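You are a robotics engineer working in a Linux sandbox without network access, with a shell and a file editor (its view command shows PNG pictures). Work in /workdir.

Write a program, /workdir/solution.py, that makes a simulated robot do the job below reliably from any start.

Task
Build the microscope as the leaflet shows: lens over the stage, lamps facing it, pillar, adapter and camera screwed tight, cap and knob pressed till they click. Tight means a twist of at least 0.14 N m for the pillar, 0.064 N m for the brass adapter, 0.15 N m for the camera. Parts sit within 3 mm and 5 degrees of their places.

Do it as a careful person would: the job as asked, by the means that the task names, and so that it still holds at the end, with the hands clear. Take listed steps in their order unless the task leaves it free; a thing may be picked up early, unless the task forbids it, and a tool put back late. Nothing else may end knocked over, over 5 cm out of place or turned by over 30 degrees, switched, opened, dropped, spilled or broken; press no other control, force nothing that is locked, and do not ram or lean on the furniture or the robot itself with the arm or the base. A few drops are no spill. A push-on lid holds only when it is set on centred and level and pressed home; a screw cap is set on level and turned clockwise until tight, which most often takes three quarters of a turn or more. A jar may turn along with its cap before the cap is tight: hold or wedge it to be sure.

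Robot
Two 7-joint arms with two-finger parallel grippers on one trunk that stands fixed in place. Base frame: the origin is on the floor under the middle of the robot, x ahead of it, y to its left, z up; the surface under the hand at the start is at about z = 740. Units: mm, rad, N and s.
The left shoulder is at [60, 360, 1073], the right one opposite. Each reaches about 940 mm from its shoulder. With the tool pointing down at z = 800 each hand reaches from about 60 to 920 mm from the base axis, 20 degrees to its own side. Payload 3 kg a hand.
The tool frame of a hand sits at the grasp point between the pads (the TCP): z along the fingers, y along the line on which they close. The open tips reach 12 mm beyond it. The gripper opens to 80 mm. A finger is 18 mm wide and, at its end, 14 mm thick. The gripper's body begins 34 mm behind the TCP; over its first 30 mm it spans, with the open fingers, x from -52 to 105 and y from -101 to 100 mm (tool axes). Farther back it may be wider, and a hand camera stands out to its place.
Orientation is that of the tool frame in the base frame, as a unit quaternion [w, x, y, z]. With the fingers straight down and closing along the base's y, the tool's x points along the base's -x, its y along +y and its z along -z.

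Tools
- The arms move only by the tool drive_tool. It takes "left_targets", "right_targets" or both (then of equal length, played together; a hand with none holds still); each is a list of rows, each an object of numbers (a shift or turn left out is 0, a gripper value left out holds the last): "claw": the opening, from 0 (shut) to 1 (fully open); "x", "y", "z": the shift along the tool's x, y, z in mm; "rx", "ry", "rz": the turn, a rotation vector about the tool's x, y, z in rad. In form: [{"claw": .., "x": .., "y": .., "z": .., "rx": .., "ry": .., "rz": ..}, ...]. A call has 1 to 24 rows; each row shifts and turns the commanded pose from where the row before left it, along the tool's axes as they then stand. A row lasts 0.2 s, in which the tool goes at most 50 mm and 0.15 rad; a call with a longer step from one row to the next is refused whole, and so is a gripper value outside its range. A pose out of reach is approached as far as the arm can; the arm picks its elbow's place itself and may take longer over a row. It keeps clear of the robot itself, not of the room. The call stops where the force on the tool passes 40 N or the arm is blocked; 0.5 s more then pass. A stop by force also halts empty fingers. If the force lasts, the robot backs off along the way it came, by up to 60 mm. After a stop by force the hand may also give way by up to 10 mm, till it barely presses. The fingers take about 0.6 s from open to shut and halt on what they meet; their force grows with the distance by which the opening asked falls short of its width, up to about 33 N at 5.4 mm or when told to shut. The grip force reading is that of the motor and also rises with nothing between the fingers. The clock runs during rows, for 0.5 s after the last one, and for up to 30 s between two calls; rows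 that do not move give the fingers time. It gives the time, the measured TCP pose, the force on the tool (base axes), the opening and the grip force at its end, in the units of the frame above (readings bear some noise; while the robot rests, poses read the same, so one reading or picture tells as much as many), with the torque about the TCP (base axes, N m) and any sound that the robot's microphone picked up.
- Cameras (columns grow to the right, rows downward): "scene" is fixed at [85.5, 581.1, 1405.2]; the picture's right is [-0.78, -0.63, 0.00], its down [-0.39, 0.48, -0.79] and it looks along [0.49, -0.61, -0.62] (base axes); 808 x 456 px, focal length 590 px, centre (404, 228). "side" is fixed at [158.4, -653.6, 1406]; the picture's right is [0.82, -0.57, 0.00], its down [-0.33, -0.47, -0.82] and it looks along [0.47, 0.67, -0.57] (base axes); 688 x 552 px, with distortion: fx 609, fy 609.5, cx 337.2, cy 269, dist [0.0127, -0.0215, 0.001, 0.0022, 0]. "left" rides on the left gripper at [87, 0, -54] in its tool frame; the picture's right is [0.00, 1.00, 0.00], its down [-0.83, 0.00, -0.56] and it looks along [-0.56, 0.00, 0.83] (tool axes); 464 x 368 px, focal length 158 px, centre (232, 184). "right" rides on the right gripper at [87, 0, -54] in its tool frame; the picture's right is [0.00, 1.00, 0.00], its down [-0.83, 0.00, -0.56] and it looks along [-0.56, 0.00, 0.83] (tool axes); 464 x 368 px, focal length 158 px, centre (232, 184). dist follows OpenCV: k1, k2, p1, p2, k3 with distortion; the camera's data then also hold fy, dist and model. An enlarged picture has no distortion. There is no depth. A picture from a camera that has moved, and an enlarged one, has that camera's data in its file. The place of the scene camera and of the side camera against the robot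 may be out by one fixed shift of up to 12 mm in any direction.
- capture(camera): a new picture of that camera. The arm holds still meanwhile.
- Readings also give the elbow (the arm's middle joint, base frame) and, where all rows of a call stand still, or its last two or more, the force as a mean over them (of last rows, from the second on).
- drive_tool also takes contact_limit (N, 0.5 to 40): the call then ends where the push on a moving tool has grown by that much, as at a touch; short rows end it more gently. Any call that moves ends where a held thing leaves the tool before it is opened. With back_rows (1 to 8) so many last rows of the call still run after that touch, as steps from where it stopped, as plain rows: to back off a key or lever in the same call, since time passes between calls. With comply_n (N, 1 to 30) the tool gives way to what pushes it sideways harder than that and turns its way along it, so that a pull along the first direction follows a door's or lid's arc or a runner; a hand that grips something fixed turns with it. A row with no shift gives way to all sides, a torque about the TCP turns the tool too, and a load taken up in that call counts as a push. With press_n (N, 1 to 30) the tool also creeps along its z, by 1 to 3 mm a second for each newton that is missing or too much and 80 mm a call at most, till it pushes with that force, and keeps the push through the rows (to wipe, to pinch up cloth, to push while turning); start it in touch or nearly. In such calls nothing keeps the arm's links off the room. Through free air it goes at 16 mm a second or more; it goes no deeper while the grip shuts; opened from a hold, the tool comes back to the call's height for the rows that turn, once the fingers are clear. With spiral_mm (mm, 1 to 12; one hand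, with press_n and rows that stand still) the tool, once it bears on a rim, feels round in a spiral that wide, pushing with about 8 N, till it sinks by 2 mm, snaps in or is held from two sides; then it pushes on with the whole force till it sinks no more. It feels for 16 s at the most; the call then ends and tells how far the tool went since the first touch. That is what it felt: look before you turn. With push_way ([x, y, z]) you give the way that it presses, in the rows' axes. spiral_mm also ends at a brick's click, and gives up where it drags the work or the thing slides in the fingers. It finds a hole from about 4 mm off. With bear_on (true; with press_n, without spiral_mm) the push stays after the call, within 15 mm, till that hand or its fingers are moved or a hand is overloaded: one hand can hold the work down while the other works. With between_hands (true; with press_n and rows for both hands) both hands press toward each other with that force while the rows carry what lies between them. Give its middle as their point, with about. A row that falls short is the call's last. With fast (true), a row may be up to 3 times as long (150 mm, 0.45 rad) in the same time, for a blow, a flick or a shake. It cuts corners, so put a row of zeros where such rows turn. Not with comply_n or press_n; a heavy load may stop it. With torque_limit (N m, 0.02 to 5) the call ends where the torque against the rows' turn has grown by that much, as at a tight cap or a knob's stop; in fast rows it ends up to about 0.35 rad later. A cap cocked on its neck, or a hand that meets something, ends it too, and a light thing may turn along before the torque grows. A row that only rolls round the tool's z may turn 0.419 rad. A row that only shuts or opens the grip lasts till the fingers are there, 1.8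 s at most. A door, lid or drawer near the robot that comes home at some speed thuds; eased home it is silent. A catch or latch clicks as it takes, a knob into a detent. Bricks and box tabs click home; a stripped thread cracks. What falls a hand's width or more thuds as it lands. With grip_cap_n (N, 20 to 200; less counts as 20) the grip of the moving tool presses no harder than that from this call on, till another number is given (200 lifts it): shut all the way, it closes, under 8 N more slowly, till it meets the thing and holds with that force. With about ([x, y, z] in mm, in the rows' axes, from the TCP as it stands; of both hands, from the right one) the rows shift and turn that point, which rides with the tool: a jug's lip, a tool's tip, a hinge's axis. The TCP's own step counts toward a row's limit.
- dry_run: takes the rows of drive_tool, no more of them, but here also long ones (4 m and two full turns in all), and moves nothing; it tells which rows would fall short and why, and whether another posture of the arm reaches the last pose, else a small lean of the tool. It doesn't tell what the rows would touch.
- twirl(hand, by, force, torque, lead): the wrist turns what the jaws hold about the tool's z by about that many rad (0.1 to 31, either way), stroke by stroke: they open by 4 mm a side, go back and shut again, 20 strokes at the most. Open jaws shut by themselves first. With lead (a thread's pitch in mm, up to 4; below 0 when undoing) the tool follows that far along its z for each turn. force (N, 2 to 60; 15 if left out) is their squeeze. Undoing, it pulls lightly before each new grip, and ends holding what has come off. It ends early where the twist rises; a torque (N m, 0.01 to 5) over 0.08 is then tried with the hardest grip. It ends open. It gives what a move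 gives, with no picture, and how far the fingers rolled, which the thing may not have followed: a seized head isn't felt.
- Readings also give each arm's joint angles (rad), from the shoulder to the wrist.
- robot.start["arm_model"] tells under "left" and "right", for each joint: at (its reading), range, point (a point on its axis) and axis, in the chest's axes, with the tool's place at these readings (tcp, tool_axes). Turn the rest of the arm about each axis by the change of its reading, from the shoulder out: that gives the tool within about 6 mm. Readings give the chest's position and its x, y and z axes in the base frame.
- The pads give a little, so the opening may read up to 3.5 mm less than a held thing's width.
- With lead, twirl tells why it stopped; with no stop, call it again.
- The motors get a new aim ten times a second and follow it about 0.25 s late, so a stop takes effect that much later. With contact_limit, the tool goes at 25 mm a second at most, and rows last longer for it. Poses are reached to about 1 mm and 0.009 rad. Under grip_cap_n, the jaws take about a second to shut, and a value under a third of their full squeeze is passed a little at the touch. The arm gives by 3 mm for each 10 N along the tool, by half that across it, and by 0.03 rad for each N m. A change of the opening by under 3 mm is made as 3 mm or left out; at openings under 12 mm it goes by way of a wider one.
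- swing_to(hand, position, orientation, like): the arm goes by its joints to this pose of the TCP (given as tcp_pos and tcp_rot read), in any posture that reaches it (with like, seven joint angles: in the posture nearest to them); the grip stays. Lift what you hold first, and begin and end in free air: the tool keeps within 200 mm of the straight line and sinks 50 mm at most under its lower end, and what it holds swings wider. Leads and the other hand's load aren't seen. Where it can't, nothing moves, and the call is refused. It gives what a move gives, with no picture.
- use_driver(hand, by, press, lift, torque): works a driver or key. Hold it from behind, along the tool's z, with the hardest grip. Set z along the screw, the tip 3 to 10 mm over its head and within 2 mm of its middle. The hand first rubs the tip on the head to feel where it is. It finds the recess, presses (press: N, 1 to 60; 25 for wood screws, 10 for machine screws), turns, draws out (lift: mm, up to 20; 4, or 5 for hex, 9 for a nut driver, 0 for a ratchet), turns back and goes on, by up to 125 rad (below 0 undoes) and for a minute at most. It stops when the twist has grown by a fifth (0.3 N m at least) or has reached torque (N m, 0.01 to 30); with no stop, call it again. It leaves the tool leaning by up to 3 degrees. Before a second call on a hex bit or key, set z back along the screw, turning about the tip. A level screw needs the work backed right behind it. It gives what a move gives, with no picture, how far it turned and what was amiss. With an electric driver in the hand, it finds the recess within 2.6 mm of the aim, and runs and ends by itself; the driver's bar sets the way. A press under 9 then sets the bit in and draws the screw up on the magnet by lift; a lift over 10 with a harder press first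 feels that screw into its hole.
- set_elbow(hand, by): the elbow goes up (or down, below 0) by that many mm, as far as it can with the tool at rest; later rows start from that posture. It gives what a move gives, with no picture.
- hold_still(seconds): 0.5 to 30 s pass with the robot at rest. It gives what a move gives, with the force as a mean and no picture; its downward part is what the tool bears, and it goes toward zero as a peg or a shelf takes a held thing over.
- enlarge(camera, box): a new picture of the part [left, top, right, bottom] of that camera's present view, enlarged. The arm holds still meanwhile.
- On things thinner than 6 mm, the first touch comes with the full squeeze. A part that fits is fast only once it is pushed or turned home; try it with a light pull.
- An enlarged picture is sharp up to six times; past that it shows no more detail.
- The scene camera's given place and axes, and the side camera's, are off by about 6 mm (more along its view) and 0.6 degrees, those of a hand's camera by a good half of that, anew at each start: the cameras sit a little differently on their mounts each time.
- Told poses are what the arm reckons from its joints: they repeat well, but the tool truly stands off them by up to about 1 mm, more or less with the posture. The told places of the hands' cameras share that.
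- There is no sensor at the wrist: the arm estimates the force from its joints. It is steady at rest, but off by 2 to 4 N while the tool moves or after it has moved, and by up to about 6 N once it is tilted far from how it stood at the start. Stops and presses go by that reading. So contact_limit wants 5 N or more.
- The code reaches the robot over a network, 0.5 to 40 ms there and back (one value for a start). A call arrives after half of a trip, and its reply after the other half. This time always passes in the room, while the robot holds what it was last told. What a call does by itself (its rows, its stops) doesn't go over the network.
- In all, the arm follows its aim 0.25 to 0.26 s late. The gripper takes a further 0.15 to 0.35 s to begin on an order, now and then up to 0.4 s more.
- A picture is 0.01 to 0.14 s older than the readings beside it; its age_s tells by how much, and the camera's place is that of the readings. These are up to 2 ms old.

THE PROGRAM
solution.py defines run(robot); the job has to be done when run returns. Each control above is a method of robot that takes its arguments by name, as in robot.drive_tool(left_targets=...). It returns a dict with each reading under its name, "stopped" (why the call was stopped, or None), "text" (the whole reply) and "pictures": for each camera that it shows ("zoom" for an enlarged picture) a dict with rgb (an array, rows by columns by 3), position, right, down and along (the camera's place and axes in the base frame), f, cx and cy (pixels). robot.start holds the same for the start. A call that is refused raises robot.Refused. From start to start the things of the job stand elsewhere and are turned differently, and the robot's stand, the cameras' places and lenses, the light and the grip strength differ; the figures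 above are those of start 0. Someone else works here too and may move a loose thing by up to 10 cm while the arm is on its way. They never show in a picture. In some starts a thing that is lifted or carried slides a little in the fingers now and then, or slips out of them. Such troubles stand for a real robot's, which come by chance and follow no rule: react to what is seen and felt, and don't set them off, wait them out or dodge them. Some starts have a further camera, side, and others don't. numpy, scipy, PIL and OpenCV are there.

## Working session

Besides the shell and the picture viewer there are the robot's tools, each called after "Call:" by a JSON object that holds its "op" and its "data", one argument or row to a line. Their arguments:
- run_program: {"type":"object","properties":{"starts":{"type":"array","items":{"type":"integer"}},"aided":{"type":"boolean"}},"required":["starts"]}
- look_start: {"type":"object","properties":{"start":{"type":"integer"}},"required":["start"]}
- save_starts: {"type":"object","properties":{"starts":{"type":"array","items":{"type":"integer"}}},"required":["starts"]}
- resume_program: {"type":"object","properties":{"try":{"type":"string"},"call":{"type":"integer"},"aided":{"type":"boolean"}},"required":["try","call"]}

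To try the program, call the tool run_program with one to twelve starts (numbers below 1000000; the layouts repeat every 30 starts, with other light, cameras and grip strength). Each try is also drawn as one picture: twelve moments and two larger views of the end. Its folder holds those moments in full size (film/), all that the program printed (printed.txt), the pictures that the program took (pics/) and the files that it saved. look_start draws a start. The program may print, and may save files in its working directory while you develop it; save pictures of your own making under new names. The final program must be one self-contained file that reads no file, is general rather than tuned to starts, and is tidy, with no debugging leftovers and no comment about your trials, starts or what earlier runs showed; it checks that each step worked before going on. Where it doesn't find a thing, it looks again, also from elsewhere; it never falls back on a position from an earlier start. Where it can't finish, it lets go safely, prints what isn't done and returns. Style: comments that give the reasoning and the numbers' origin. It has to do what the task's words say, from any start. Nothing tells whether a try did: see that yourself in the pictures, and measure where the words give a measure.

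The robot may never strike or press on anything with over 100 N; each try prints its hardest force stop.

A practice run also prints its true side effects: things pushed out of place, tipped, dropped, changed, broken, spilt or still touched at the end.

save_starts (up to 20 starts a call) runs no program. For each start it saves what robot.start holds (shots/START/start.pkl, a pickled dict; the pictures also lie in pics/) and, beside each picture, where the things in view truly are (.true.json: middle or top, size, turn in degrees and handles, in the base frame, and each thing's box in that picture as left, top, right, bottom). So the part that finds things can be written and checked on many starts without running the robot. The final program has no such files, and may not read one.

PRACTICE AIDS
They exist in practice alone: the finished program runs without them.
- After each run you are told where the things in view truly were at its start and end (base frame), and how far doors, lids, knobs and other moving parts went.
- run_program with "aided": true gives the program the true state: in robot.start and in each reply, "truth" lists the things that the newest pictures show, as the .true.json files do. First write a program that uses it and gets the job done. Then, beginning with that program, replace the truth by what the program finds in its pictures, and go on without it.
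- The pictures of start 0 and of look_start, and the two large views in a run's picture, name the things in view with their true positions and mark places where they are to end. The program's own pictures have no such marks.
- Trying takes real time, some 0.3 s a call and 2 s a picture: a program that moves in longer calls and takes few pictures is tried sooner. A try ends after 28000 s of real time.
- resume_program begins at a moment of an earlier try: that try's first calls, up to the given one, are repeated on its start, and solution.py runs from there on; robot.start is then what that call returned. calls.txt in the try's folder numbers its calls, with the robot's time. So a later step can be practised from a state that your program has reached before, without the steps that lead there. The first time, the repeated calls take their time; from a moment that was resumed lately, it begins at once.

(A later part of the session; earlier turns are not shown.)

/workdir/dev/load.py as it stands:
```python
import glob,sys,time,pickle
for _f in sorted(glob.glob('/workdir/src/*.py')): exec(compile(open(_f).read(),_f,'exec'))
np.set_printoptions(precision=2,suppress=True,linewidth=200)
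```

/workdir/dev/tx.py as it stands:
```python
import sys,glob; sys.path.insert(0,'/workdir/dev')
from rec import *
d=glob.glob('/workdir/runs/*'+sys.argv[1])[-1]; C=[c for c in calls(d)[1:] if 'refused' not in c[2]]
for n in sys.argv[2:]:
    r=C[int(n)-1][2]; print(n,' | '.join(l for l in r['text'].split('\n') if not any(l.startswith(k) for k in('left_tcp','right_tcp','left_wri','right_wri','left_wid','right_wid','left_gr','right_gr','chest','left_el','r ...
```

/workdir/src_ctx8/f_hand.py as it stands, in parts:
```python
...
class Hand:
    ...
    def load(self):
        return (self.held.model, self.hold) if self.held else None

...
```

```bash
cd /workdir && cp -r src src_ctx8 && cat dev/tl.sh dev/ed.py dev/st.py && sh dev/tl.sh 035 130
```

```text
# troubles of a run: sh dev/tl.sh 030
for d in /workdir/runs/$1*; do echo "## ${d##*_}: $(tail -2 $d/log.txt | sed 's/\[[^]]*\] //' | tr '\n' ' ' | cut -c1-70) swing $(grep '~ swing' $d/log.txt | tail -1 | awk '{print $5}')"; grep 'Trouble\|REFUSED\|Error\|passed its\|thud\|crack\|\] drag' $d/log.txt | sed -e 's/stopped in row [0-9]* ([a-z]* hand): //' -e 's/Trouble: //' -e 's/ t[0-9]*\]/]/' -e 's/the force on the tool passed its limit.*/LIMIT/' -e 's/  */ /g' | cut -c1-${2:-100} | head -${3:-9}; done
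def sub(f,a,b):
    f='/workdir/src/'+f; import glob; f=glob.glob(f+'*')[0]; s=open(f).read(); assert s.count(a)==1,(f,s.count(a),a); open(f,'w').write(s.replace(a,b))
def cut(f,a,b,new):
    "replace from a up to (not including) b; b None = end"
    import glob; f=glob.glob('/workdir/src/'+f+'*')[0]; s=open(f).read(); assert s.count(a)==1,(f,s.count(a),a); i=s.index(a); j=len(s) if b is None else s.index(b,i+1); open(f,'w').write(s[:i]+new+s[j:])
"""offline: rebuild a bench from a saved state.  rig,B,steps=load_state('030_start32',k)"""
import sys; sys.path.insert(0,'/workdir/dev'); exec(open('/workdir/dev/load.py').read())
from rec import *
from mont import mont
import collections
def desc(k): t=k.at@k.grip.tool; return '%s tilt%d z%.0f lean%.0f yaw%.0f o%.0f c%.1f'%(k.hand.side[0],k.grip.tilt,k.grip.tool[2,3],np.degrees(angle_between(t[:3,2],-Z)),np.degrees(heading(t[:3,1]))-90,k.opening-k.grip.width,k.cost)
def load_state(run,k=-1):
    d=glob.glob('/workdir/runs/'+run)[0]; fs=sorted(glob.glob(d+'/state_*.pkl')); f=fs[k] if abs(k)<50 else [x for x in fs if int(x[-8:-4])<=k][-1]; st=pickle.load(open(f,'rb'))
    with open(d+'/calls.pkl','rb') as h: rig=Rig(Fake(pickle.load(h)[2]))
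    B=Bench(rig)
    for t,(n,p,m,a,fx) in zip(B.fixed[:4]+B.parts,st['things']):
        t.pose,t.margin,t.astray=p,m,a
        if fx and t not in B.fixed: B.fixed.append(t)
    for h,(m,c,l,w) in zip(rig.hands,st['hands']): h.mount,h.cast=m,c
    steps=leaflet_steps(B)
    for s,i in zip(steps,st['order']): s.part=B.parts[i]
    return rig,B,steps
def views(run,rig,lo,hi):
    C=[c for c in calls(glob.glob('/workdir/runs/'+run)[0])[1:] if 'refused' not in c[2]]; out=[]
    for n,(name,a,r) in enumerate(C[:hi],1):
        rig.reading.update(r)
        if n>=lo and name in('enlarge','capture'):
            v=View(list(pics(r)['pictures'].values())[0],rig.hands[a['camera']=='right']); v.n=n; out.append(v)
    return out
def overlay(v,things,scenery=(),gamma=0.7,col=(255,0,255),im=None):
    if im is None: im=np.ascontiguousarray((255*(v.rgb/255.)**gamma).astype('u1'))
    for t in things:
        for q in v.project(v.edges_near(t,list(scenery),1)[0])[0]: cv2.circle(im,(int(q[0]*16),int(q[1]*16)),12,col,-1,cv2.LINE_AA,4)
    return im
def why(hand,part,at,grip,lift=True):
    tool=at@grip.tool; things=hand.rig.known(but=[part]); o=min(80,grip.width+8)
    for tag,w in(('room',o),('shut',grip.width)):
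        r={t.name:hand.room([tool],[t],w)[0] for t in things}; n=min(r,key=r.get)
        if r[n]<LEAST_ROOM: return '%s %s %.1f'%(tag,n.replace(' ','_'),r[n])
    qs=hand.arm.solve([tool])[0]
    if not qs: return 'ik'
    r={t.name:hand.arm_room(qs[:1],[t])[0] for t in things}; n=min(r,key=r.get)
    if r[n]<0: return 'arm %s %.0f'%(n,r[n])
    wp=things+[Thing('',part.model,at)]
    if not(hand.way_out(tool,qs[0],-tool[:3,2],wp,o) or hand.way_out(tool,qs[0],Z,wp,o)): return 'empty'
    if not hand.way_out(tool,qs[0],Z,things,grip.width,(part.model,inverse(grip.tool))): return 'loaded'
    return 'ok'
def whys(hand,part,sel=lambda g:True):
    return dict(collections.Counter(' '.join(why(hand,part,t,g).split()[:2]) for t in twins(part.model,part.pose) for g in grips(part.model) if sel(g) and (t@g.tool)[2,2]<-math.cos(STEEPEST)))
## start112: The microscope is built. end cpu139  swing -0.2
[818] ! r [530.1 89. 891.7] F [ 0. 0. -1.] w36.5 LIMIT
[930] ! r [528. 88.1 890.4] F [ 0. -1. -0.] w35.9 LIMIT
## start114: The microscope is built. end cpu130  swing -1.1
[280] REFUSED swing_to it found no way there; nothing moved
[1236] the lens is not over the stage.
## start122: Not done: lamp, knob, pillar, sleeve, focus arm, cap, lens, adapter, c swing 
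[212] the fingers met something on their way to the lamp.
[233] the fingers met something on their way to the lamp.
[286] the fingers met something on their way to the lamp.
[307] the fingers met something on their way to the lamp.
[457] the fingers met something on their way to the lamp.
[531] the fingers met something on their way to the lamp.
[701] there is no way to take the lamp.
## start126: The microscope is built. end cpu166  swing -0.3
[1151] ! r [580.7 -64. 929.9] F [ 2. 1. -2.] w43.7 LIMIT
[1205] the lens is not over the stage.
## start130: The microscope is built. end cpu127  swing -0.4
[791] ! r [578.6 -63.9 888.5] F [ 0. -1. 2.] w32.9 LIMIT
[1159] ! r [580.4 -61.3 928. ] F [-1. -2. 2.] w43.7 LIMIT
## start133: The microscope is built. end cpu158  swing 0.2
[897] ! r [580.2 36.4 888.1] F [ 1. -1. 0.] w32.8 LIMIT
[986] the camera has swung out of the fingers.
[1151] the camera has swung out of the fingers.
## start135: The microscope is built. end cpu135  swing 0.0
[495] the left arm touched something.
[881] ! r [480.5 39.2 888.7] F [ 1. -1. 1.] w33.0 LIMIT
[897] ! r [481.3 39.3 888.2] F [ 1. -1. 0.] w33.0 LIMIT
[902] the right hand ran into something.
[977] ! r [477.8 40.3 931.8] F [-1. -1. -2.] w44.2 LIMIT
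## start138: Not done: sleeve, focus arm, cap, lens, adapter, camera. end cpu72  swing 
[591] the left arm touched something.
[592] the left arm touched something.
[593] the left arm touched something.
[594] the left arm touched something.
[595] the left arm touched something.
[596] the left arm touched something.
[597] the left arm touched something.
[598] the left arm touched something.
[599] the left arm touched something.
## start90: The microscope is built. end cpu161  swing -1.0
[565] the sleeve is not where it was.
[952] ! r [580.6 -4.6 888.3] F [-1. 0. 1.] w33.2 LIMIT
[990] the lens is not over the stage.
[1224] ! r [578. -11.8 927.3] F [ 1. 2. -0.] w43.9 LIMIT
[1229] the right hand ran into something.
## start93: The microscope is built. end cpu229  swing 1.1
[667] the focus arm does not go in.
[1240] the camera has swung out of the fingers.
[1278] the camera has swung out of the fingers.
[1327] ! l [682.8 125.7 930.3] F [ 0. -1. 0.] w47.4 LIMIT
[1435] the lens is not over the stage.
## start97: The microscope is built. end cpu180  swing 0.4
## start98: The microscope is built. end cpu176  swing -0.9
[568] the sleeve slipped out of the left hand.
[617] the left hand fell 77 mm short of its aim.
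[834] the lens slipped out of the right hand.
[1051] the adapter has swung out of the fingers.
[1242] the camera has swung out of the fingers.
[1439] the lens is not over the stage.
```

```bash
cd /workdir && python3 dev/tx.py 035_start138 590 591 592 | cut -c1-900; python3 dev/cl.py 035_start138 584 594 | cut -c1-220; echo; python3 dev/tx.py 035_start135 495 | cut -c1-700; python3 dev/cl.py 035_start135 490 500 | cut -c1-220
```

```text
590 time: 836.2 | left_joint angles: [0.127, 1.031, 0.358, 1.15, 0.681, 1.854, 0.871] | right_joint angles: [-0.267, -0.609, -0.099, 2.447, -0.061, 1.306, -0.333] | left joints allow a turn about the tool's z of: [5.061, -1.222]
591 time: 841.7 | left_joint angles: [0.161, 1.208, 0.335, 1.037, 0.637, 1.815, 0.81] | right_joint angles: [-0.267, -0.609, -0.099, 2.447, -0.061, 1.306, -0.333] | left joints allow a turn about the tool's z of: [4.887, -1.396] | the left wrist leant on something, up to 37 N | hardest press of base, trunk or arm so far: 37 N | stopped in row 24 (left hand): the force on the tool changed by as much as was asked; the commanded pose now lies on the row's line, as far along as the tool got
592 time: 842.7 | left_mean force: [-3.04, 6.0, -0.24] | left_joint angles: [0.161, 1.208, 0.335, 1.038, 0.637, 1.815, 0.81] | right_mean force: [0.15, 0.35, -0.13] | right_joint angles: [-0.267, -0.609, -0.099, 2.447, -0.061, 1.306, -0.333] | left joints allow a turn about the tool's z of: [4.887, -1.396] | the left wrist leant on something, up to 8 N | hardest press of base, trunk or arm so far: 37 N
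585 drive l 1 x-19.03 y0.24 z5.68 | [ 573.6  -13.3 1021.3] yaw120 ax [-47.9 -27.5] F [ 2.  4. -1.] T0.37 w35.0  
586 hold_ l 0  | [ 573.3  -13.7 1020.8] yaw120 ax [-47.8 -27.6] F [1. 4. 0.] T0.54 w35.0  
589 drive l 1 x0.44 z-0.17 | [ 573.3  -13.7 1021.6] yaw120 ax [-47.8 -27.6] F [ 1.  4. -2.] T0.50 w35.0  
590 drive l 24 x-92.5 y0.2 z25.68 conta=8.0 | [573.3 -14.  924.3] yaw120 ax [-47.8 -27.6] F [-1.  5. -1.] T0.65 w35.0  
591 drive l 24 x-92.5 y0.2 z25.68 conta=8.0 | [573.5 -14.  837.4] yaw120 ax [-47.9 -27.5] F [-3.  6. -0.] T0.68 w35.0 row  the force on the tool changed b
592 drive l 2  | [573.5 -14.  837.4] yaw120 ax [-47.9 -27.5] F [-3.  6. -0.] T0.68 w35.0  
593 drive l 2  | [573.5 -14.  837.4] yaw120 ax [-47.7 -27.6] F [-3.  6.  0.] T0.67 w35.0  
594 drive l 2  | [573.5 -14.  837.4] yaw120 ax [-47.9 -27.5] F [-3.  6.  0.] T0.68 w35.0  

495 time: 698.0 | left_joint angles: [0.469, 0.717, -0.073, 1.819, -1.148, 1.482, -0.59] | right_joint angles: [-0.244, -0.613, -0.12, 2.445, -0.068, 1.304, -0.326] | left joints allow a turn about the tool's z of: [2.967, -3.491] | the left wrist leant on something, up to 5 N
490 swing l 0  | [635.9 320.7 975.3] yaw75 ax [0. 0.] F [ 0.  1. -2.] T0.05 w49.6  
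491 swing l 0  | [627.9 322.  864.2] yaw1 ax [ 0.4 52.3] F [ 0.  1. -1.] T0.33 w49.6  
492 swing l 0  | [640.8 314.2 865. ] yaw-6 ax [ 6.3 55. ] F [-1.  1. -4.] T0.11 w49.6  
493 hold_ l 0  | [640.8 314.  864.7] yaw-6 ax [ 6.1 55. ] F [-2.  2. -3.] T0.07 w49.6  
495 drive l 1 x0.12 y0.21 z0.48 | [640.9 314.  864.6] yaw-6 ax [ 6.3 55. ] F [-2.  2. -3.] T0.08 w49.6  
496 swing l 0  | [640.4 313.2 914.4] yaw-7 ax [ 6.4 54.9] F [-1.  2. -3.] T0.14 w49.6  
497 swing l 0  | [512.3 141.4 903. ] yaw7 ax [-3.2 15.5] F [ 1.  0. -1.] T0.14 w49.6  
498 swing l 0  | [490.4  98.4 933.4] yaw15 ax [0.  0.3] F [-1. -1. -1.] T0.22 w49.6  
499 hold_ l 0  | [490.8  98.4 933.1] yaw15 ax [-0.   0.2] F [-1. -1. -1.] T0.17 w49.6  
```

```bash
cd /workdir && grep -n '' runs/035_start122/log.txt | sed -n 12,60p | cut -c1-170; cat runs/035_start122/printed.txt | tail -5 | cut -c1-300; ls runs/035_start122
```

```text
12:[134 t180]    ~ refit foot [-0.  -0.2  0. ] [0. 0. 0.] 0.85
13:[134 t180] The disc is 0.5 mm aside, 1.0 mm above and 0.3 degrees off its seat.
14:[134 t180] ===== lamp cpu43
15:[140 t189] locate lamp [332.6 115.3 754.5] t95 -> 
16:[140 t189] take lamp [332.6 115.3 754.5] t95 l tilt105 z21 lean22 yaw-255 o14 c0.1
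17:[144 t200]    ~ glance lamp [-0.4  0.1 -0.1] [-0.  -0.1 -0.1] 0.85
18:[151 t208]    ~ check_hold lamp [-0.5  0.1  0.2] [-0.3 -0.1  0.7] 0.78
19:[151 t208] hand_over l tilt105 z21 lean72 yaw-94 o14 c0.6 r tilt0 z55 lean40 yaw-198 o14 c0.0
20:[157 t216]    ~ check_hold lamp [-0.6 -1.  -0.5] [ 3.  -0.5 -1.5] 0.87
21:[158 t216] take lamp [410.5 -14.5 894.2] t41 r tilt0 z55 lean40 yaw-198 o14 c0.0
22:[163 t224]    ~ glance lamp [-0.4 -0.9 -0.1] [ 0.3 -0.1 -0. ] 0.72
23:[172 t239] insert r lamp [410.1 -14.8 894. ] t40
24:[175 t244]    ~ check_hold lamp [ 0.   0.1 -0.1] [ 0.6  0.1 -0. ] 0.71
25:[178 t246]    ~ check_hold lamp [-0.1  0.2 -0. ] [0.3 0.1 0. ] 0.73
26:[179 t246]    ~ refit foot [-0.   0.5 -0. ] [-0. -0. -0.] 0.81
27:[181 t249]    ! r [480.7 145.7 833.5] F [-1. -0.  0.] w17.5 stopped in row 6 (right hand): the force on the tool changed by as muc 
28:[182 t252]    ! r [480.6 145.4 821.9] F [-1.  0.  1.] w17.5 stopped in row 3 (right hand): it sank and bears again, or is held fro 
29:[182 t252] lower r lamp [480.5 138.1 797.1] t0 0.00 -> 1.00
30:[196 t265]    ~ refit foot [-0.1 -0.4  0.1] [-0. -0.  0.] 0.81
31:[196 t265] The lamp is 0.6 mm aside, 0.6 mm above and 1.4 degrees off its seat.
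32:[196 t265] ===== lamp cpu49
33:[202 t272] locate lamp [ 563.7 -175.7  757.9] t90 -> 
34:[204 t278] take lamp [ 563.7 -175.7  757.9] t90 l tilt90 z23 lean1 yaw-101 o14 c0.0
35:[210 t284]    ~ glance lamp [-0.  -0.  -0.4] [0.2 0.  0. ] 0.83
36:[212 t286]    ! l [ 557.1 -166.6  806.6] F [-0.  2. -1.] w31.7 stopped in row 1 (left hand): the force on the tool changed by as much 
37:[212 t286] Trouble: the fingers met something on their way to the lamp.
38:[212 t286] ===== lamp cpu53
39:[212 t286] survey l
40:[218 t294]    ~ refit foot [ 0.1  0.1 -0. ] [0. 0. 0.] 0.84
41:[227 t306] locate lamp [ 563.9 -175.7  757.8] t90 -> 
42:[227 t306] take lamp [ 563.9 -175.7  757.8] t90 r tilt-105 z21 lean15 yaw79 o14 c0.0
43:[231 t330]    ~ glance lamp [-0.3  0.2  0. ] [-0.1 -0.  -0. ] 0.80
44:[233 t331]    ! r [ 559.1 -153.   807.8] F [0. 2. 2.] w31.7 stopped in row 1 (right hand): the force on the tool changed by as muc 
45:[233 t331] Trouble: the fingers met something on their way to the lamp.
46:[233 t331] ===== lamp cpu73
47:[233 t331] survey l
48:[242 t343]    ~ refit foot [ 0.2 -0.   0. ] [ 0.  0. -0.] 0.85
49:[251 t356] locate lamp [ 564.  -175.5  757.8] t90 -> 
50:[251 t356] make_room lamp [ 564.  -175.5  757.8] t90
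51:[251 t356] take lamp [ 564.  -175.5  757.8] t90 r tilt180 z30 lean1 yaw-11 o14 c0.0
52:[255 t372]    ~ glance lamp [-0.   0.1 -0.2] [ 0.1 -0.  -0.1] 0.45
53:[262 t379]    ~ check_hold lamp [ 0.4  0.3 -0.3] [ 0.  -0.5 -0. ] 0.83
54:[262 t379] lay_aside r
55:[262 t379] put_down r
56:[265 t384]    ! r [ 542.6 -184.6  768.4] F [1. 1. 0.] w60.0 stopped in row 6 (right hand): the force on the tool changed by as muc 
57:[276 t396] locate lamp [ 550.1 -183.9  757.8] t90 -> 
58:[278 t402] take lamp [ 550.1 -183.9  757.8] t90 l tilt90 z23 lean2 yaw-90 o14 c0.0
59:[284 t408]    ~ glance lamp [-0.1 -0.1 -0.2] [0.1 0.  0. ] 0.74
60:[286 t410]    ! l [ 540.6 -176.6  806.8] F [ 0.  1. -1.] w31.7 stopped in row 1 (left hand): the force on the tool changed by as much 
calls.pkl
calls.txt
film
film.png
log.txt
pics
printed.txt
solution.py
state_0094.pkl
state_0134.pkl
state_0196.pkl
state_0212.pkl
state_0233.pkl
state_0286.pkl
state_0307.pkl
state_0457.pkl
state_0531.pkl
```

```bash
cd /workdir && python3 dev/cl.py 035_start133 974 987 | cut -c1-200; python3 dev/cl.py 035_start133 1140 1152 | cut -c1-200;  python3 dev/cl.py 035_start93 1228 1241 | cut -c1-200; python3 dev/cl.py 035_start98 1040 1052 | cut -c1-200;  python3 dev/cl.py 035_start98 1230 1243 | cut -c1-200
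```

```text
974 drive r 1 z2 | [578.5  40.7 932.7] yaw135 ax [ 1.9 -1.1] F [ 0. -2.  2.] T0.15 w43.8  
975 drive r 12 z0.17 rz1.57 torqu=0.3 | [578.4  41.2 932.6] yaw45 ax [ 2.1 -0.6] F [ 0. -0.  3.] T0.07 w43.8  
976 drive r 2 z-1.9 | [578.1  40.7 932.7] yaw45 ax [ 2.3 -0.6] F [ 1. -0.  0.] T0.07 w43.8  
977 drive r 3 claw1.64 | [578.3  40.4 933.4] yaw45 ax [ 2.1 -0.5] F [-0. -1. -0.] T0.07 w47.1  
978 hold_ l 0  | [ 399.7  500.3 1150. ] yaw90 ax [-0.2  0.1] F [-1.  2.  1.] T-0.09 w24.1  
979 drive r 1 claw1 | [578.2  40.3 933.2] yaw45 ax [ 2.1 -0.5] F [-1. -1. -0.] T0.08 w80.0  
980 hold_ l 0  | [ 399.6  500.3 1150. ] yaw90 ax [-0.2  0.1] F [-1.  2.  1.] T-0.08 w24.1  
982 drive r 2 x0.32 y-0.14 z-0.76 | [578.   40.4 934.2] yaw45 ax [ 2.1 -0.5] F [-1. -1. -1.] T0.03 w80.0  
983 drive r 3 claw2.96 | [578.   40.4 934.2] yaw45 ax [ 2.1 -0.5] F [-1. -1. -1.] T0.04 w80.0  
984 hold_ l 0  | [ 399.6  500.3 1150. ] yaw90 ax [-0.2  0.1] F [-1.  2.  1.] T-0.08 w24.1  
985 drive r 1 claw1 | [578.   40.4 934.2] yaw45 ax [ 2.1 -0.5] F [-1. -1. -1.] T0.02 w80.0  
986 drive r 2 z-44 | [575.8  40.4 977.1] yaw45 ax [ 2.1 -0.5] F [-1. -1. -1.] T-0.13 w80.0  
987 swing r 0  | [ 556.9 -335.  1116.5] yaw71 ax [ 1. -3.] F [ 0. -1.  1.] T0.00 w80.0  
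1140 drive l 12 z0.17 rz1.57 torqu=0.3 | [586.9  54.7 931.4] yaw45 ax [ 2.3 -0.7] F [-1. -1. -2.] T-0.06 w43.8  
1141 drive l 2 z-2.17 | [587.   54.5 933.1] yaw45 ax [ 2.4 -0.6] F [ 0. -1. -1.] T-0.09 w43.8  
1142 drive l 3 claw1.64 | [586.2  54.6 934.8] yaw45 ax [ 2.4 -0.4] F [-1.  0. -0.] T-0.13 w47.1  
1143 hold_ l 0  | [586.2  54.6 934.8] yaw45 ax [ 2.4 -0.4] F [-1.  1.  1.] T-0.14 w47.1  
1144 drive l 1 claw1 | [586.7  55.5 933.5] yaw45 ax [ 2.4 -0.4] F [-0.  1.  1.] T-0.02 w80.0  
1145 hold_ l 0  | [586.7  55.5 933.6] yaw45 ax [ 2.4 -0.4] F [-0.  0.  1.] T-0.05 w80.0  
1147 drive l 2 x0.58 y0.91 z-2.25 | [586.6  55.4 935.9] yaw45 ax [ 2.4 -0.4] F [0. 0. 1.] T-0.04 w80.0  
1148 drive l 3 claw2.96 | [586.6  55.5 935.8] yaw45 ax [ 2.4 -0.4] F [-0.  1.  1.] T-0.06 w80.0  
1149 hold_ l 0  | [586.6  55.5 935.8] yaw45 ax [ 2.4 -0.4] F [-0.  1.  1.] T-0.04 w80.0  
1150 drive l 1 claw1 | [586.6  55.5 935.8] yaw45 ax [ 2.4 -0.4] F [-0.  1.  1.] T-0.04 w80.0  
1151 drive l 2 z-44 | [585.1  55.8 979.4] yaw45 ax [ 2.3 -0.5] F [1. 1. 0.] T-0.02 w80.0  
1152 swing l 0  | [624.3 155.5 997.7] yaw0 ax [  0. -17.] F [0. 0. 0.] T-0.13 w80.0  
1228 drive r 1 z2 | [680.2 135.  932.7] yaw135 ax [ 3.  -0.1] F [-0.  2.  4.] T-0.02 w44.5  
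1229 drive r 12 z0.17 rz1.57 torqu=0.3 | [680.1 134.7 932.4] yaw45 ax [ 2.7 -0.3] F [-0.  1.  3.] T0.12 w44.2  
1230 drive r 2 z-1.99 | [680.6 134.8 932.7] yaw45 ax [ 2.5 -0.2] F [-2.  0.  0.] T0.03 w44.2  
1231 drive r 3 claw1.66 | [680.8 134.9 933.1] yaw45 ax [ 3.1 -0.3] F [-0.  2.  0.] T0.11 w47.4  
1232 hold_ l 0  | [ 400.8  499.5 1149.8] yaw90 ax [0.  0.2] F [ 0. -1. -0.] T-0.17 w43.8  
1233 drive r 1 claw1 | [679.8 134.9 932.7] yaw45 ax [ 3.1 -0.3] F [1. 3. 1.] T-0.04 w80.0  
1234 hold_ l 0  | [ 400.8  499.5 1149.8] yaw90 ax [0.  0.2] F [ 0. -1. -0.] T-0.18 w43.8  
1236 drive r 2 x-0.66 y0.25 z-0.48 | [680.9 134.7 933.7] yaw45 ax [ 3.1 -0.3] F [-1.  2.  0.] T-0.11 w80.0  
1237 drive r 3 claw2.96 | [680.8 134.7 933.5] yaw45 ax [ 3.1 -0.3] F [1. 2. 0.] T-0.03 w80.0  
1238 hold_ l 0  | [ 400.8  499.4 1149.8] yaw90 ax [0.  0.2] F [ 0. -1. -0.] T-0.18 w43.8  
1239 drive r 1 claw1 | [680.8 134.8 933.6] yaw45 ax [ 3.1 -0.3] F [1. 2. 1.] T-0.02 w80.0  
1240 drive r 3 z-56 | [677.7 135.1 989.2] yaw45 ax [ 3.1 -0.3] F [ 0.  2. -1.] T0.10 w80.0  
1241 swing r 0  | [ 692.9 -219.8 1140.9] yaw64 ax [ 2.2 -2.5] F [0. 0. 0.] T0.13 w80.0  
1040 drive l 12 z0.17 rz1.57 torqu=0.3 | [529.2 131.5 890.1] yaw45 ax [ 2.1 -0.4] F [-1. -1.  5.] T-0.14 w33.0  
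1041 drive l 2 z-2 | [529.3 131.3 890. ] yaw45 ax [ 1.9 -0.4] F [ 0. -2.  1.] T-0.13 w33.0  
1042 drive l 3 claw1.24 | [529.4 131.7 890.3] yaw45 ax [ 2.2 -0.2] F [ 0. -2.  1.] T0.09 w36.0  
1043 hold_ l 0  | [529.6 131.8 890.5] yaw45 ax [ 2.2 -0.2] F [ 1. -2.  0.] T-0.01 w36.1  
1044 drive l 1 claw0.55 | [529.5 131.8 890.3] yaw45 ax [ 2.2 -0.2] F [ 1. -1.  1.] T0.07 w44.2  
1045 hold_ l 0  | [529.5 131.7 890.3] yaw45 ax [ 2.2 -0.2] F [ 1. -1.  1.] T0.07 w44.2  
1047 drive l 2 x-0.52 y-0.17 z-1.04 | [529.3 131.7 891.3] yaw45 ax [ 2.2 -0.2] F [ 1. -0.  1.] T0.02 w44.2  
1048 drive l 3 claw1.66 | [528.9 131.  891.4] yaw45 ax [ 2.2 -0.2] F [2. 0. 0.] T0.04 w47.5  
1049 hold_ l 0  | [529.  131.  891.4] yaw45 ax [ 2.2 -0.2] F [ 2.  0. -0.] T0.03 w47.5  
1050 drive l 1 claw0.63 | [529.  131.  891.5] yaw45 ax [ 2.2 -0.2] F [ 2.  0. -0.] T0.04 w50.4  
1051 drive l 3 z-56 | [526.8 131.6 947.1] yaw45 ax [ 2.3 -0.2] F [ 1. -2. -1.] T-0.13 w50.4  
1052 swing l 0  | [572.6 198.4 958.9] yaw0 ax [  0.1 -16.8] F [-0. -2. -1.] T-0.10 w50.4  
1230 drive l 1 z2 | [529.5 137.7 932.6] yaw108 ax [ 2.3 -0.3] F [-2. -1.  4.] T0.01 w44.2  
1231 drive l 8 z0.12 rz1.09 torqu=0.3 | [529.8 137.4 932.6] yaw45 ax [ 2.4 -0.4] F [-2. -1.  3.] T-0.07 w44.1  
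1232 drive l 2 z-2.31 | [529.8 137.6 932.7] yaw45 ax [ 2.5 -0.3] F [-0. -2. -1.] T-0.09 w44.1  
1233 drive l 3 claw1.65 | [529.8 137.7 932.6] yaw45 ax [ 2.4 -0.4] F [ 0. -2. -1.] T-0.06 w47.7  
1234 hold_ l 0  | [529.6 137.6 931.9] yaw45 ax [ 2.4 -0.4] F [ 1. -1. -1.] T-0.13 w44.9  
1235 drive l 1 claw1 | [530.1 137.3 932.9] yaw45 ax [ 2.4 -0.4] F [ 1. -2. -1.] T-0.03 w79.9  
1236 hold_ l 0  | [530.1 137.4 932.8] yaw45 ax [ 2.4 -0.4] F [ 1. -2. -0.] T-0.03 w79.9  
1238 drive l 2 x-0.64 y0.2 z-0.3 | [530.1 137.3 932.8] yaw45 ax [ 2.4 -0.4] F [ 1. -1. -0.] T-0.03 w79.9  
1239 drive l 3 claw2.96 | [530.6 137.  933. ] yaw45 ax [ 2.4 -0.4] F [ 2. -1.  0.] T-0.05 w79.9  
1240 hold_ l 0  | [530.6 137.  933. ] yaw45 ax [ 2.4 -0.4] F [ 2. -1.  0.] T-0.06 w79.9  
1241 drive l 1 claw1 | [530.6 137.  933. ] yaw45 ax [ 2.4 -0.4] F [ 2. -1.  0.] T-0.06 w79.9  
1242 drive l 2 z-44 | [528.4 138.  977.1] yaw45 ax [ 2.4 -0.2] F [ 2. -1.  2.] T0.08 w79.9  
1243 swing l 0  | [574.6 247.3 995.9] yaw0 ax [ -0.1 -17. ] F [ 0. -3.  0.] T0.03 w79.9  
```

```bash
cd /workdir && for s in 97 112 133 93 90; do echo "## $s"; awk '/screw/{f=1} /centre_lens|Trouble|=====/{f=0} f' runs/035_start$s/log.txt | grep 'glance\|screw' | sed -E 's/\[[0-9]+ t[0-9]+\] +//; s/~ glance [a-z]+ //; s/ +/ /g; s/\[ ?([-0-9.]+) ([-0-9.]+) [-0-9.]+ ?\] \[ ?[-0-9.]+ [-0-9.]+ ([-0-9.]+) ?\] ([0-9.]+)/(\1,\2 \3 \4)/' | tr '\n' ' ' | sed 's/screw/\nscrew/g' | cut -c1-520; echo; done
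```

```text
## 97

screw l pillar [720. -15.8 862.7] t0 
screw r adapter [629.2 -17.7 884.8] t2 (0.,-0.3 0. 0.91) (-0.5,0.2 0. 0.90) (-0.1,-0.3 0. 0.91) (-0.4,-0.4 0. 0.91) (-0.3,-0.1 0. 0.91) (-0.1,-0.4 0. 0.91) (-0.6,-0.7 0. 0.90) (-0.3,-0.3 0. 0.91) (-0.3,-0.3 0. 0.91) (0.2,-0.4 0. 0.91) (-0.,-0.5 0. 0.92) (-0.3,-0. 0. 0.91) (-0.2,0.1 0. 0.91) 
screw r camera [628.3 -15.4 920. ] t2 (0.4,0.1 -0.1 0.76) (-0.5,0.4 0.2 0.78) (0.,-0.3 0.1 0.69) (-0.6,-0.1 0.1 0.73) (-0.6,-0.2 0. 0.74) (-0.5,-0.2 0. 0.75) (-0.2,-0.2 0.2 0.75) (0.3,-0.5 0. 0.75) (0.4,-0.6 -0. 0.74) (0.6,-0.9 -0.1 0.61) (0.2,-0.5 -0.1 0.70) (0.8,-0.3 0. 0.72) (0.9,-0.7 -0.2 0.75) 

## 112

screw l pillar [621.3 87.1 863.6] t0 
screw r adapter [529.7 87.4 884.3] t2 (0.1,0.5 0. 0.90) (0.6,-0.7 0. 0.89) (0.1,0.3 0. 0.89) (0.8,-1.2 0. 0.89) (0.1,-0.4 0. 0.89) (0.3,-0.2 0. 0.90) (0.7,-0.8 0. 0.89) (0.3,-0.7 0. 0.90) (0.,-0.5 0. 0.92) (0.2,-0.8 0. 0.90) (0.8,-1.8 0. 0.87) (-0.2,-0.5 0. 0.91) (0.6,-0.2 0. 0.91) 
screw r camera [530. 89.3 919. ] t2 (0.4,0.1 0.2 0.78) (0.6,-0.3 -0.1 0.75) (0.7,-0.2 -0.2 0.76) (0.7,-0.2 -0.1 0.79) (0.6,-0.6 -0. 0.78) (0.7,-0.5 0. 0.80) (1.,-0.8 -0. 0.81) (1.2,-0.1 0.1 0.80) (0.8,-0.5 -0.1 0.75) (1.1,-1.1 -0.1 0.73) (1.1,-0.7 -0.1 0.75) (0.6,-0.6 0. 0.76) (0.4,-0.6 -0.1 0.72) 

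## 133

screw l pillar [670.3 36.6 863.9] t0 
screw r adapter [580. 37.3 884.2] t2 (0.4,0.5 0. 0.92) (0.1,0.2 0. 0.91) (0.4,0.1 0. 0.91) (0.8,0.2 0. 0.91) (0.5,0.2 0. 0.91) (0.7,0.1 0. 0.90) (0.9,1.2 0. 0.92) (1.,0.1 0. 0.90) (0.1,-0.1 0. 0.91) (0.,1. 0. 0.90) (0.9,0.1 0. 0.91) (0.7,0.3 0. 0.91) (1.2,0. 0. 0.91) 
screw r camera [579. 39.9 918.9] t2 (0.8,-0.2 -0. 0.66) (0.,0. 0. 0.38) 
screw l camera [582.1 48.1 918.9] t3 (1.,1.3 0.1 0.64) (1.,0.8 -0. 0.74) (-1.,-0.2 0.3 0.64) (0.8,1.7 0.1 0.77) (0.7,1. -0.1 0.74) (2.1,-0. 0.1 0.64) (1.,1.1 0.1 0.67) (0.6,1. -0. 0.78) (0.1,1.9 -0. 0.78) (0.9,1.2 -0.1 0.78) (1.3,0.6 -0.1 0.78) (0.,0. 0. 0.28) 
screw l camera [585.2 44.2 916.8] t2 (1.2,0.1 -0.3 0.71) (1.,1.2 0. 0.76) 

## 93

screw l pillar [769.8 135.5 862.9] t0 
screw r adapter [678.6 135.4 883.9] t3 (0.5,-1.1 -0. 0.83) (-0.4,0.9 0. 0.83) (-0.3,1.2 -0. 0.86) (-0.3,-0.4 0. 0.83) (-0.2,-1.6 -0. 0.83) (-0.7,2.1 0. 0.84) (-0.2,0.6 0. 0.83) (-0.2,1.5 0. 0.84) (0.5,0.9 0. 0.86) (0.6,1.9 0. 0.87) (-0.6,1.2 0. 0.87) (-0.5,1.4 0. 0.86) (-0.3,1.8 -0. 0.84) (0.3,0.2 -0. 0.85) 
screw r camera [679.1 136.5 918.8] t3 (1.2,0.6 -0.1 0.58) (-0.3,-0.6 0. 0.55) (-0.7,1.8 0.2 0.71) (0.,0. 0. 0.32) 
screw l camera [682.6 124.3 917.3] t1 (0.,0. 0. 0.23) 
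screw l camera [684. 126.1 917.2] t2 (0.3,1.5 0.2 0.58) (0.6,0.8 0.2 0.72) (0.4,-0.4 0. 0.45) (0.8,-0.9 0. 0.51) (1.8,0.9 -0.2 0.75) (0.1,2.1 0. 0.61) (-0.1,1.8 0.2 0.58) (0.8,-1.4 -0.1 0.67) 

## 90

screw l pillar [670.1 -15. 863.3] t0 
screw r adapter [579.4 -15.4 883.6] t2 (0.3,1.4 0. 0.88) (-0.7,1.5 0. 0.87) (-0.6,0.2 0. 0.89) (-0.5,0.1 0. 0.88) (-0.2,0.4 0. 0.89) (-0.7,1.9 -0. 0.89) (-1.,0.3 -0. 0.88) (-0.8,-0.8 -0. 0.85) (-1.,-0.3 -0. 0.88) (-0.8,0.7 -0. 0.89) (-0.1,1.6 -0. 0.89) (-0.4,0.6 -0. 0.89) (-0.5,0.1 -0. 0.88) 
screw r camera [579.5 -12.9 918.1] t2 (-0.2,0.2 0.1 0.57) (-1.1,0.7 0.1 0.66) (-0.5,0.1 0.1 0.72) (-0.4,0.1 0. 0.73) (-0.4,-0.4 0.1 0.74) (-0.1,-0.6 0.1 0.77) (0.,0.1 0.1 0.77) (-0.1,-0.8 0.1 0.77) (-0.1,-0.1 0.1 0.76) (0.2,-0.9 0.1 0.75) (0.,-1.1 0.2 0.75) (0.3,-1. 0.1 0.76) (0.3,-0.8 0.2 0.75) 
```

```bash
cd /workdir && python3 dev/cl.py 035_start135 893 904 | cut -c1-210; echo; python3 dev/cl.py 035_start90 1219 1231 | cut -c1-210; python3 dev/tx.py 035_start90 1224 1229 | cut -c1-900 | sed 's/left_joint[^|]*|//; s/right_joint[^|]*|//'
```

```text
893 drive r 4 x1.11 y-0.15 z4.02 | [480.7  39.9 887.7] yaw122 ax [ 2.3 -0.3] F [-1. -4. 29.] T-0.09 w33.0  
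894 drive r 4 x1.23 y-0.52 z0.97 | [480.7  39.8 887.7] yaw122 ax [ 2.5 -0.2] F [ 0. -1. 30.] T-0.04 w33.0  
895 drive r 5 x0.15 y2.2 z0.07 rz0.7 torqu=0.18 | [480.9  39.9 887.9] yaw122 ax [ 2.3 -0.3] F [-0. -0.  4.] T-0.09 w33.0 row  the torque grew by the amount a
896 drive r 2 x1.69 y-0.58 z0.75 | [480.9  39.3 888. ] yaw122 ax [ 2.1 -0.3] F [1. 2. 3.] T-0.07 w33.0  
897 drive r 4 y0.77 rz0.56 | [481.3  39.3 888.2] yaw92 ax [ 2.  -0.2] F [ 1. -1.  0.] T-0.01 w33.0 row  the force on the tool passed it
898 drive r 2  | [481.3  39.5 888.3] yaw92 ax [ 2.  -0.2] F [ 1. -1. -0.] T-0.03 w33.0  
899 drive r 3 claw1.24 | [481.3  39.4 888.5] yaw92 ax [ 2.  -0.2] F [ 1. -1. -1.] T-0.01 w35.8  
900 hold_ l 0  | [ 400.9  499.6 1149.8] yaw90 ax [-0.1 -0.2] F [ 1. -0. -3.] T0.11 w24.0  
901 drive r 1 claw0.6 | [481.3  39.4 888.5] yaw92 ax [ 2.  -0.2] F [ 1. -1. -0.] T0.00 w48.0  
902 drive r 3 z-56 | [479.4  39.5 945.7] yaw92 ax [ 2.  -0.2] F [ 1. -1. -0.] T-0.13 w48.0  
903 swing r 0  | [ 527.  -321.5 1089.9] yaw90 ax [ 1.  -4.3] F [ 0.  0. -2.] T-0.05 w48.0  
904 swing r 0  | [ 401.4 -499.2 1149.9] yaw90 ax [-0.3 -0.1] F [-1. -1.  0.] T-0.06 w48.0  

1219 drive r 4 x1.29 z3.78 | [578.7 -10.5 931.4] yaw129 ax [2.4 0.5] F [-1. -1. 25.] T0.14 w43.9  
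1220 drive r 4 x1.07 y0.05 z1.1 | [578.6 -11.1 931. ] yaw129 ax [2.4 0.6] F [ 1.  0. 25.] T0.21 w43.9  
1221 drive r 4 x0.25 y0.19 z1.41 | [578.7 -11.3 929.4] yaw129 ax [2.5 0.6] F [ 2. -1. 26.] T0.17 w43.9  
1222 drive r 5 x0.08 y2.53 z0.07 rz0.7 torqu=0.18 | [578.4  -9.9 928.1] yaw117 ax [2.1 0.6] F [-1.  0.  1.] T0.12 w43.9 row  the torque grew by the amount a
1223 drive r 2 x0.47 y-0.82 | [578.1 -11.2 928.2] yaw117 ax [2.  0.7] F [0. 1. 0.] T0.15 w43.9  
1224 drive r 4 x-0.09 y-0.19 rz0.48 | [578.  -11.8 927.3] yaw95 ax [1.7 0.8] F [ 1.  2. -0.] T0.16 w43.9 row  the force on the tool passed it
1225 drive r 2  | [578.  -11.7 927.4] yaw95 ax [1.7 0.8] F [ 1.  1. -0.] T0.15 w43.9  
1226 drive r 3 claw1.65 | [578.  -11.7 928.3] yaw95 ax [1.7 0.7] F [ 1.  1. -1.] T0.11 w46.9  
1227 hold_ l 0  | [ 399.9  499.9 1149.8] yaw90 ax [-0.1 -0.2] F [0. 2. 1.] T0.00 w24.0  
1228 drive r 1 claw0.72 | [578.6 -11.7 928.1] yaw95 ax [1.8 0.7] F [ 1.  1. -1.] T0.04 w57.8  
1229 drive r 3 z-56 | [576.6 -12.6 984.3] yaw95 ax [1.8 0.7] F [0. 0. 0.] T0.01 w57.8  
1230 swing r 0  | [621.9 -79.7 959.1] yaw180 ax [ 0. 17.] F [ 2.  1. -2.] T0.14 w57.8  
1231 hold_ l 0  | [ 399.9  499.9 1149.9] yaw90 ax [-0.1 -0.2] F [2. 1. 0.] T0.13 w24.0  
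1224 time: 1675.0 |   right joints allow a turn about the tool's z of: [1.571, -4.712] | stops so far: 2, the hardest at 40 N | stopped in row 4 (right hand): the force on the tool passed its limit at 40 N (the readings are from after the stop); the commanded pose is now the measured one
1229 time: 1680.9 |   right joints allow a turn about the tool's z of: [1.571, -4.712] | stops so far: 2, the hardest at 40 N
```

```bash
cd /workdir && cat dev/cl.py | head -30; for d in runs/034* runs/035*; do for n in $(grep 'passed its' $d/log.txt | sed -E 's/^\[([0-9]+) .*/\1/'); do echo "${d##*/}"; python3 dev/cl.py ${d##*/} $((n-1)) $n | cut -c1-125; done; done | head -70
```

```text
"""python3 dev/cl.py RUN first last : the calls in brief"""
import sys,glob,re; sys.path.insert(0,'/workdir/dev')
from rec import *
from scipy.spatial.transform import Rotation as R_
d=glob.glob('/workdir/runs/*'+sys.argv[1])[-1]; n=0; np.set_printoptions(precision=1,suppress=True,linewidth=200)
for name,a,r in calls(d)[1:]:
    if 'refused' in r: continue
    n+=1
    if int(sys.argv[2])<=n<=int(sys.argv[3]) and name not in('enlarge',):
        s=a.get('hand') or ('right' if 'right_targets' in a else 'left'); rows=a.get(s+'_targets',[])
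        tot={k:round(sum(x.get(k,0) for x in rows),2) for k in('x','y','z','rz','claw')}; tot={k:v for k,v in tot.items() if abs(v)>.04}
        m=R_.from_quat(np.roll(r[s+'_tcp_rot'],-1)).as_matrix()
        print(n,name[:5],s[0],len(rows),' '.join('%s%g'%kv for kv in tot.items()),*['%s=%s'%(k[:5],v) for k,v in a.items() if k in('contact_limit','torque_limit','press_n')],'|',np.array(r[s+'_tcp_pos']),'yaw%.0f'%np.degrees(np.arctan2(m[1,1],m[0,1])),'ax',np.degrees(m[:2,2]),'F',np.array(r.get(s+'_mean force',r[s+'_wrist_force'])).round(),'T%.2f'%r[s+'_wrist_torque'][2],'w%.1f'%r[s+'_width'],(r['stopped'] or '')[11:14],(r['stopped'] or '').split(':')[-1][:32])
035_start112
817 drive r 2 x-0.48 y0.68 z-4.36 | [530.1  88.8 891.7] yaw45 ax [ 1.9 -0.5] F [ 0. -0. -1.] T-0.01 w33.4  
818 drive r 3 claw1.25 | [530.1  89.  891.7] yaw45 ax [ 1.9 -0.5] F [-1. -1.  1.] T0.06 w36.5 row  the force on the tool pass
035_start112
929 drive r 2 z-2 | [529.2  89.4 889.9] yaw46 ax [2.  0.1] F [-0. -0. -1.] T0.14 w33.0  
930 drive r 3 claw1.24 | [528.   88.1 890.4] yaw46 ax [ 1.9 -0.3] F [-1. -0. -0.] T-0.03 w35.9 row  the force on the tool pas
035_start126
1150 drive r 1 z2 | [580.9 -64.4 930.5] yaw107 ax [2.  0.4] F [-0. -0.  2.] T-0.10 w43.7  
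1151 drive r 8 z0.12 rz1.09 torqu=0.3 | [580.7 -64.  929.9] yaw83 ax [2.  0.2] F [ 2.  1. -2.] T0.07 w43.7 row  the force on 
035_start130
790 drive r 2 x-0.56 y0.32 z-1.4 | [579.4 -63.2 889.4] yaw44 ax [ 1.9 -0.4] F [ 0. -0.  2.] T0.06 w32.9  
791 drive r 3 claw1.23 | [578.6 -63.9 888.5] yaw44 ax [ 1.9 -0.4] F [ 1. -1.  2.] T0.03 w32.9 row  the force on the tool pass
035_start130
1158 drive r 4 x0.15 y-0.36 z1.37 | [579.4 -61.5 930.6] yaw120 ax [2.7 0.2] F [-2.  1. 30.] T0.17 w44.0  
1159 drive r 5 x0.08 y1.96 z0.07 rz0.7 torqu=0.18 | [580.4 -61.3 928. ] yaw93 ax [ 2.3 -0.1] F [-1. -2.  2.] T-0.08 w43.7 row
035_start133
896 drive r 4 x1.5 y0.09 z1.24 | [579.7  36.9 889.8] yaw136 ax [2.4 0.3] F [ 2.  3. 23.] T0.06 w33.1  
897 drive r 5 x0.18 y2.88 z0.07 rz0.7 torqu=0.18 | [580.2  36.4 888.1] yaw123 ax [2.4 0.2] F [ 1. -1.  0.] T-0.16 w32.8 row  
035_start135
880 drive r 4 x1.53 y0.11 z1.76 | [480.3  38.9 888. ] yaw137 ax [ 2.5 -0. ] F [-2.  3. 26.] T0.15 w33.0  
881 drive r 5 y2.46 z0.07 rz0.7 torqu=0.18 | [480.5  39.2 888.7] yaw125 ax [ 2.8 -0.1] F [ 1. -1.  1.] T-0.08 w33.0 row  the 
035_start135
896 drive r 2 x1.69 y-0.58 z0.75 | [480.9  39.3 888. ] yaw122 ax [ 2.1 -0.3] F [1. 2. 3.] T-0.07 w33.0  
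897 drive r 4 y0.77 rz0.56 | [481.3  39.3 888.2] yaw92 ax [ 2.  -0.2] F [ 1. -1.  0.] T-0.01 w33.0 row  the force on the tool
035_start135
976 drive r 1 x-0.58 y-0.54 z-0.45 | [477.6  39.8 931.9] yaw135 ax [ 1.6 -0.7] F [ 0. -0. -2.] T-0.09 w79.7  
977 drive r 5 claw2.27 | [477.8  40.3 931.8] yaw135 ax [ 2.  -0.7] F [-0. -1. -2.] T-0.26 w44.2 row  the force on the tool pa
035_start90
951 drive r 4 x1.31 y-0.44 z2 | [580.7  -5.  888.1] yaw135 ax [2.7 0.6] F [-1.  3. 26.] T0.14 w33.2  
952 drive r 5 x0.59 y2.4 z0.07 rz0.7 torqu=0.18 | [580.6  -4.6 888.3] yaw125 ax [2.7 0.3] F [-1.  0.  1.] T0.06 w33.2 row  th
035_start90
1223 drive r 2 x0.47 y-0.82 | [578.1 -11.2 928.2] yaw117 ax [2.  0.7] F [0. 1. 0.] T0.15 w43.9  
1224 drive r 4 x-0.09 y-0.19 rz0.48 | [578.  -11.8 927.3] yaw95 ax [1.7 0.8] F [ 1.  2. -0.] T0.16 w43.9 row  the force on th
035_start93
1326 drive l 2 z-1.44 | [682.7 125.9 930.4] yaw45 ax [2.7 0.3] F [ 1. -1.  0.] T-0.13 w44.2  
1327 drive l 3 claw1.66 | [682.8 125.7 930.3] yaw45 ax [2.6 0. ] F [-0. -1. -0.] T-0.18 w47.4 row  the force on the tool pass
```

```bash
cd /workdir; python3 -c "
import json,glob
f=sorted(glob.glob('shots/5/pics/*scene*.true.json')+glob.glob('shots/5/*scene*.true.json'))[0]
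d=json.load(open(f)); print(f); print(str(d)[:1500])"
```

```text
shots/5/pics/000_scene.true.json
{'time_s': 0.0, 'things': [{'name': 'stage disc', 'centre': [393.0, 225.0, 761.0], 'size': [58.0, 58.0, 11.0], 'yaw': -90.0, 'tilt': 0, 'foot_top_z': [756.0, 767.0], 'box': [471, 258, 509, 292]}, {'name': 'lamp', 'centre': [352.0, 33.0, 757.0], 'size': [34.0, 18.0, 61.0], 'yaw': -111.0, 'tilt': 90, 'foot_top_z': [748.0, 766.0], 'box': [400, 192, 434, 216]}, {'name': 'lamp', 'centre': [677.0, -226.0, 748.0], 'size': [34.0, 18.0, 61.0], 'yaw': -40.0, 'tilt': 68, 'foot_top_z': [721.0, 775.0], 'box': [151, 225, 191, 246]}, {'name': 'height sleeve', 'centre': [669.0, 280.0, 775.0], 'size': [36.0, 36.0, 70.0], 'yaw': -150.0, 'tilt': 0, 'foot_top_z': [740.0, 810.0], 'box': [383, 395, 412, 445]}, {'name': 'focus arm', 'centre': [479.0, 300.0, 765.0], 'size': [56.0, 139.0, 34.0], 'yaw': -90.0, 'tilt': 0, 'foot_top_z': [748.0, 782.0], 'box': [460, 304, 532, 380]}, {'name': 'zoom lens', 'centre': [593.0, -45.0, 784.0], 'size': [50.0, 50.0, 73.0], 'yaw': -90.0, 'tilt': 0, 'foot_top_z': [748.0, 821.0], 'box': [257, 226, 292, 274]}, {'name': 'dimmer knob', 'centre': [490.0, 384.0, 756.0], 'size': [22.0, 22.0, 17.0], 'yaw': -15.0, 'tilt': 0, 'foot_top_z': [748.0, 765.0], 'box': [532, 371, 550, 391]}, {'name': 'pillar', 'centre': [593.0, 215.0, 837.0], 'size': [25.0, 25.0, 178.0], 'yaw': -90.0, 'tilt': 0, 'foot_top_z': [748.0, 926.0], 'box': [389, 284, 409, 369]}, {'name': 'pillar cap', 'centre': [668.0, -122.0, 747.0], 'size': [30.0, 30.0, 14.0], 'yaw': 47.0, 'tilt': 0, 'foot_top_z': [740.0
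```

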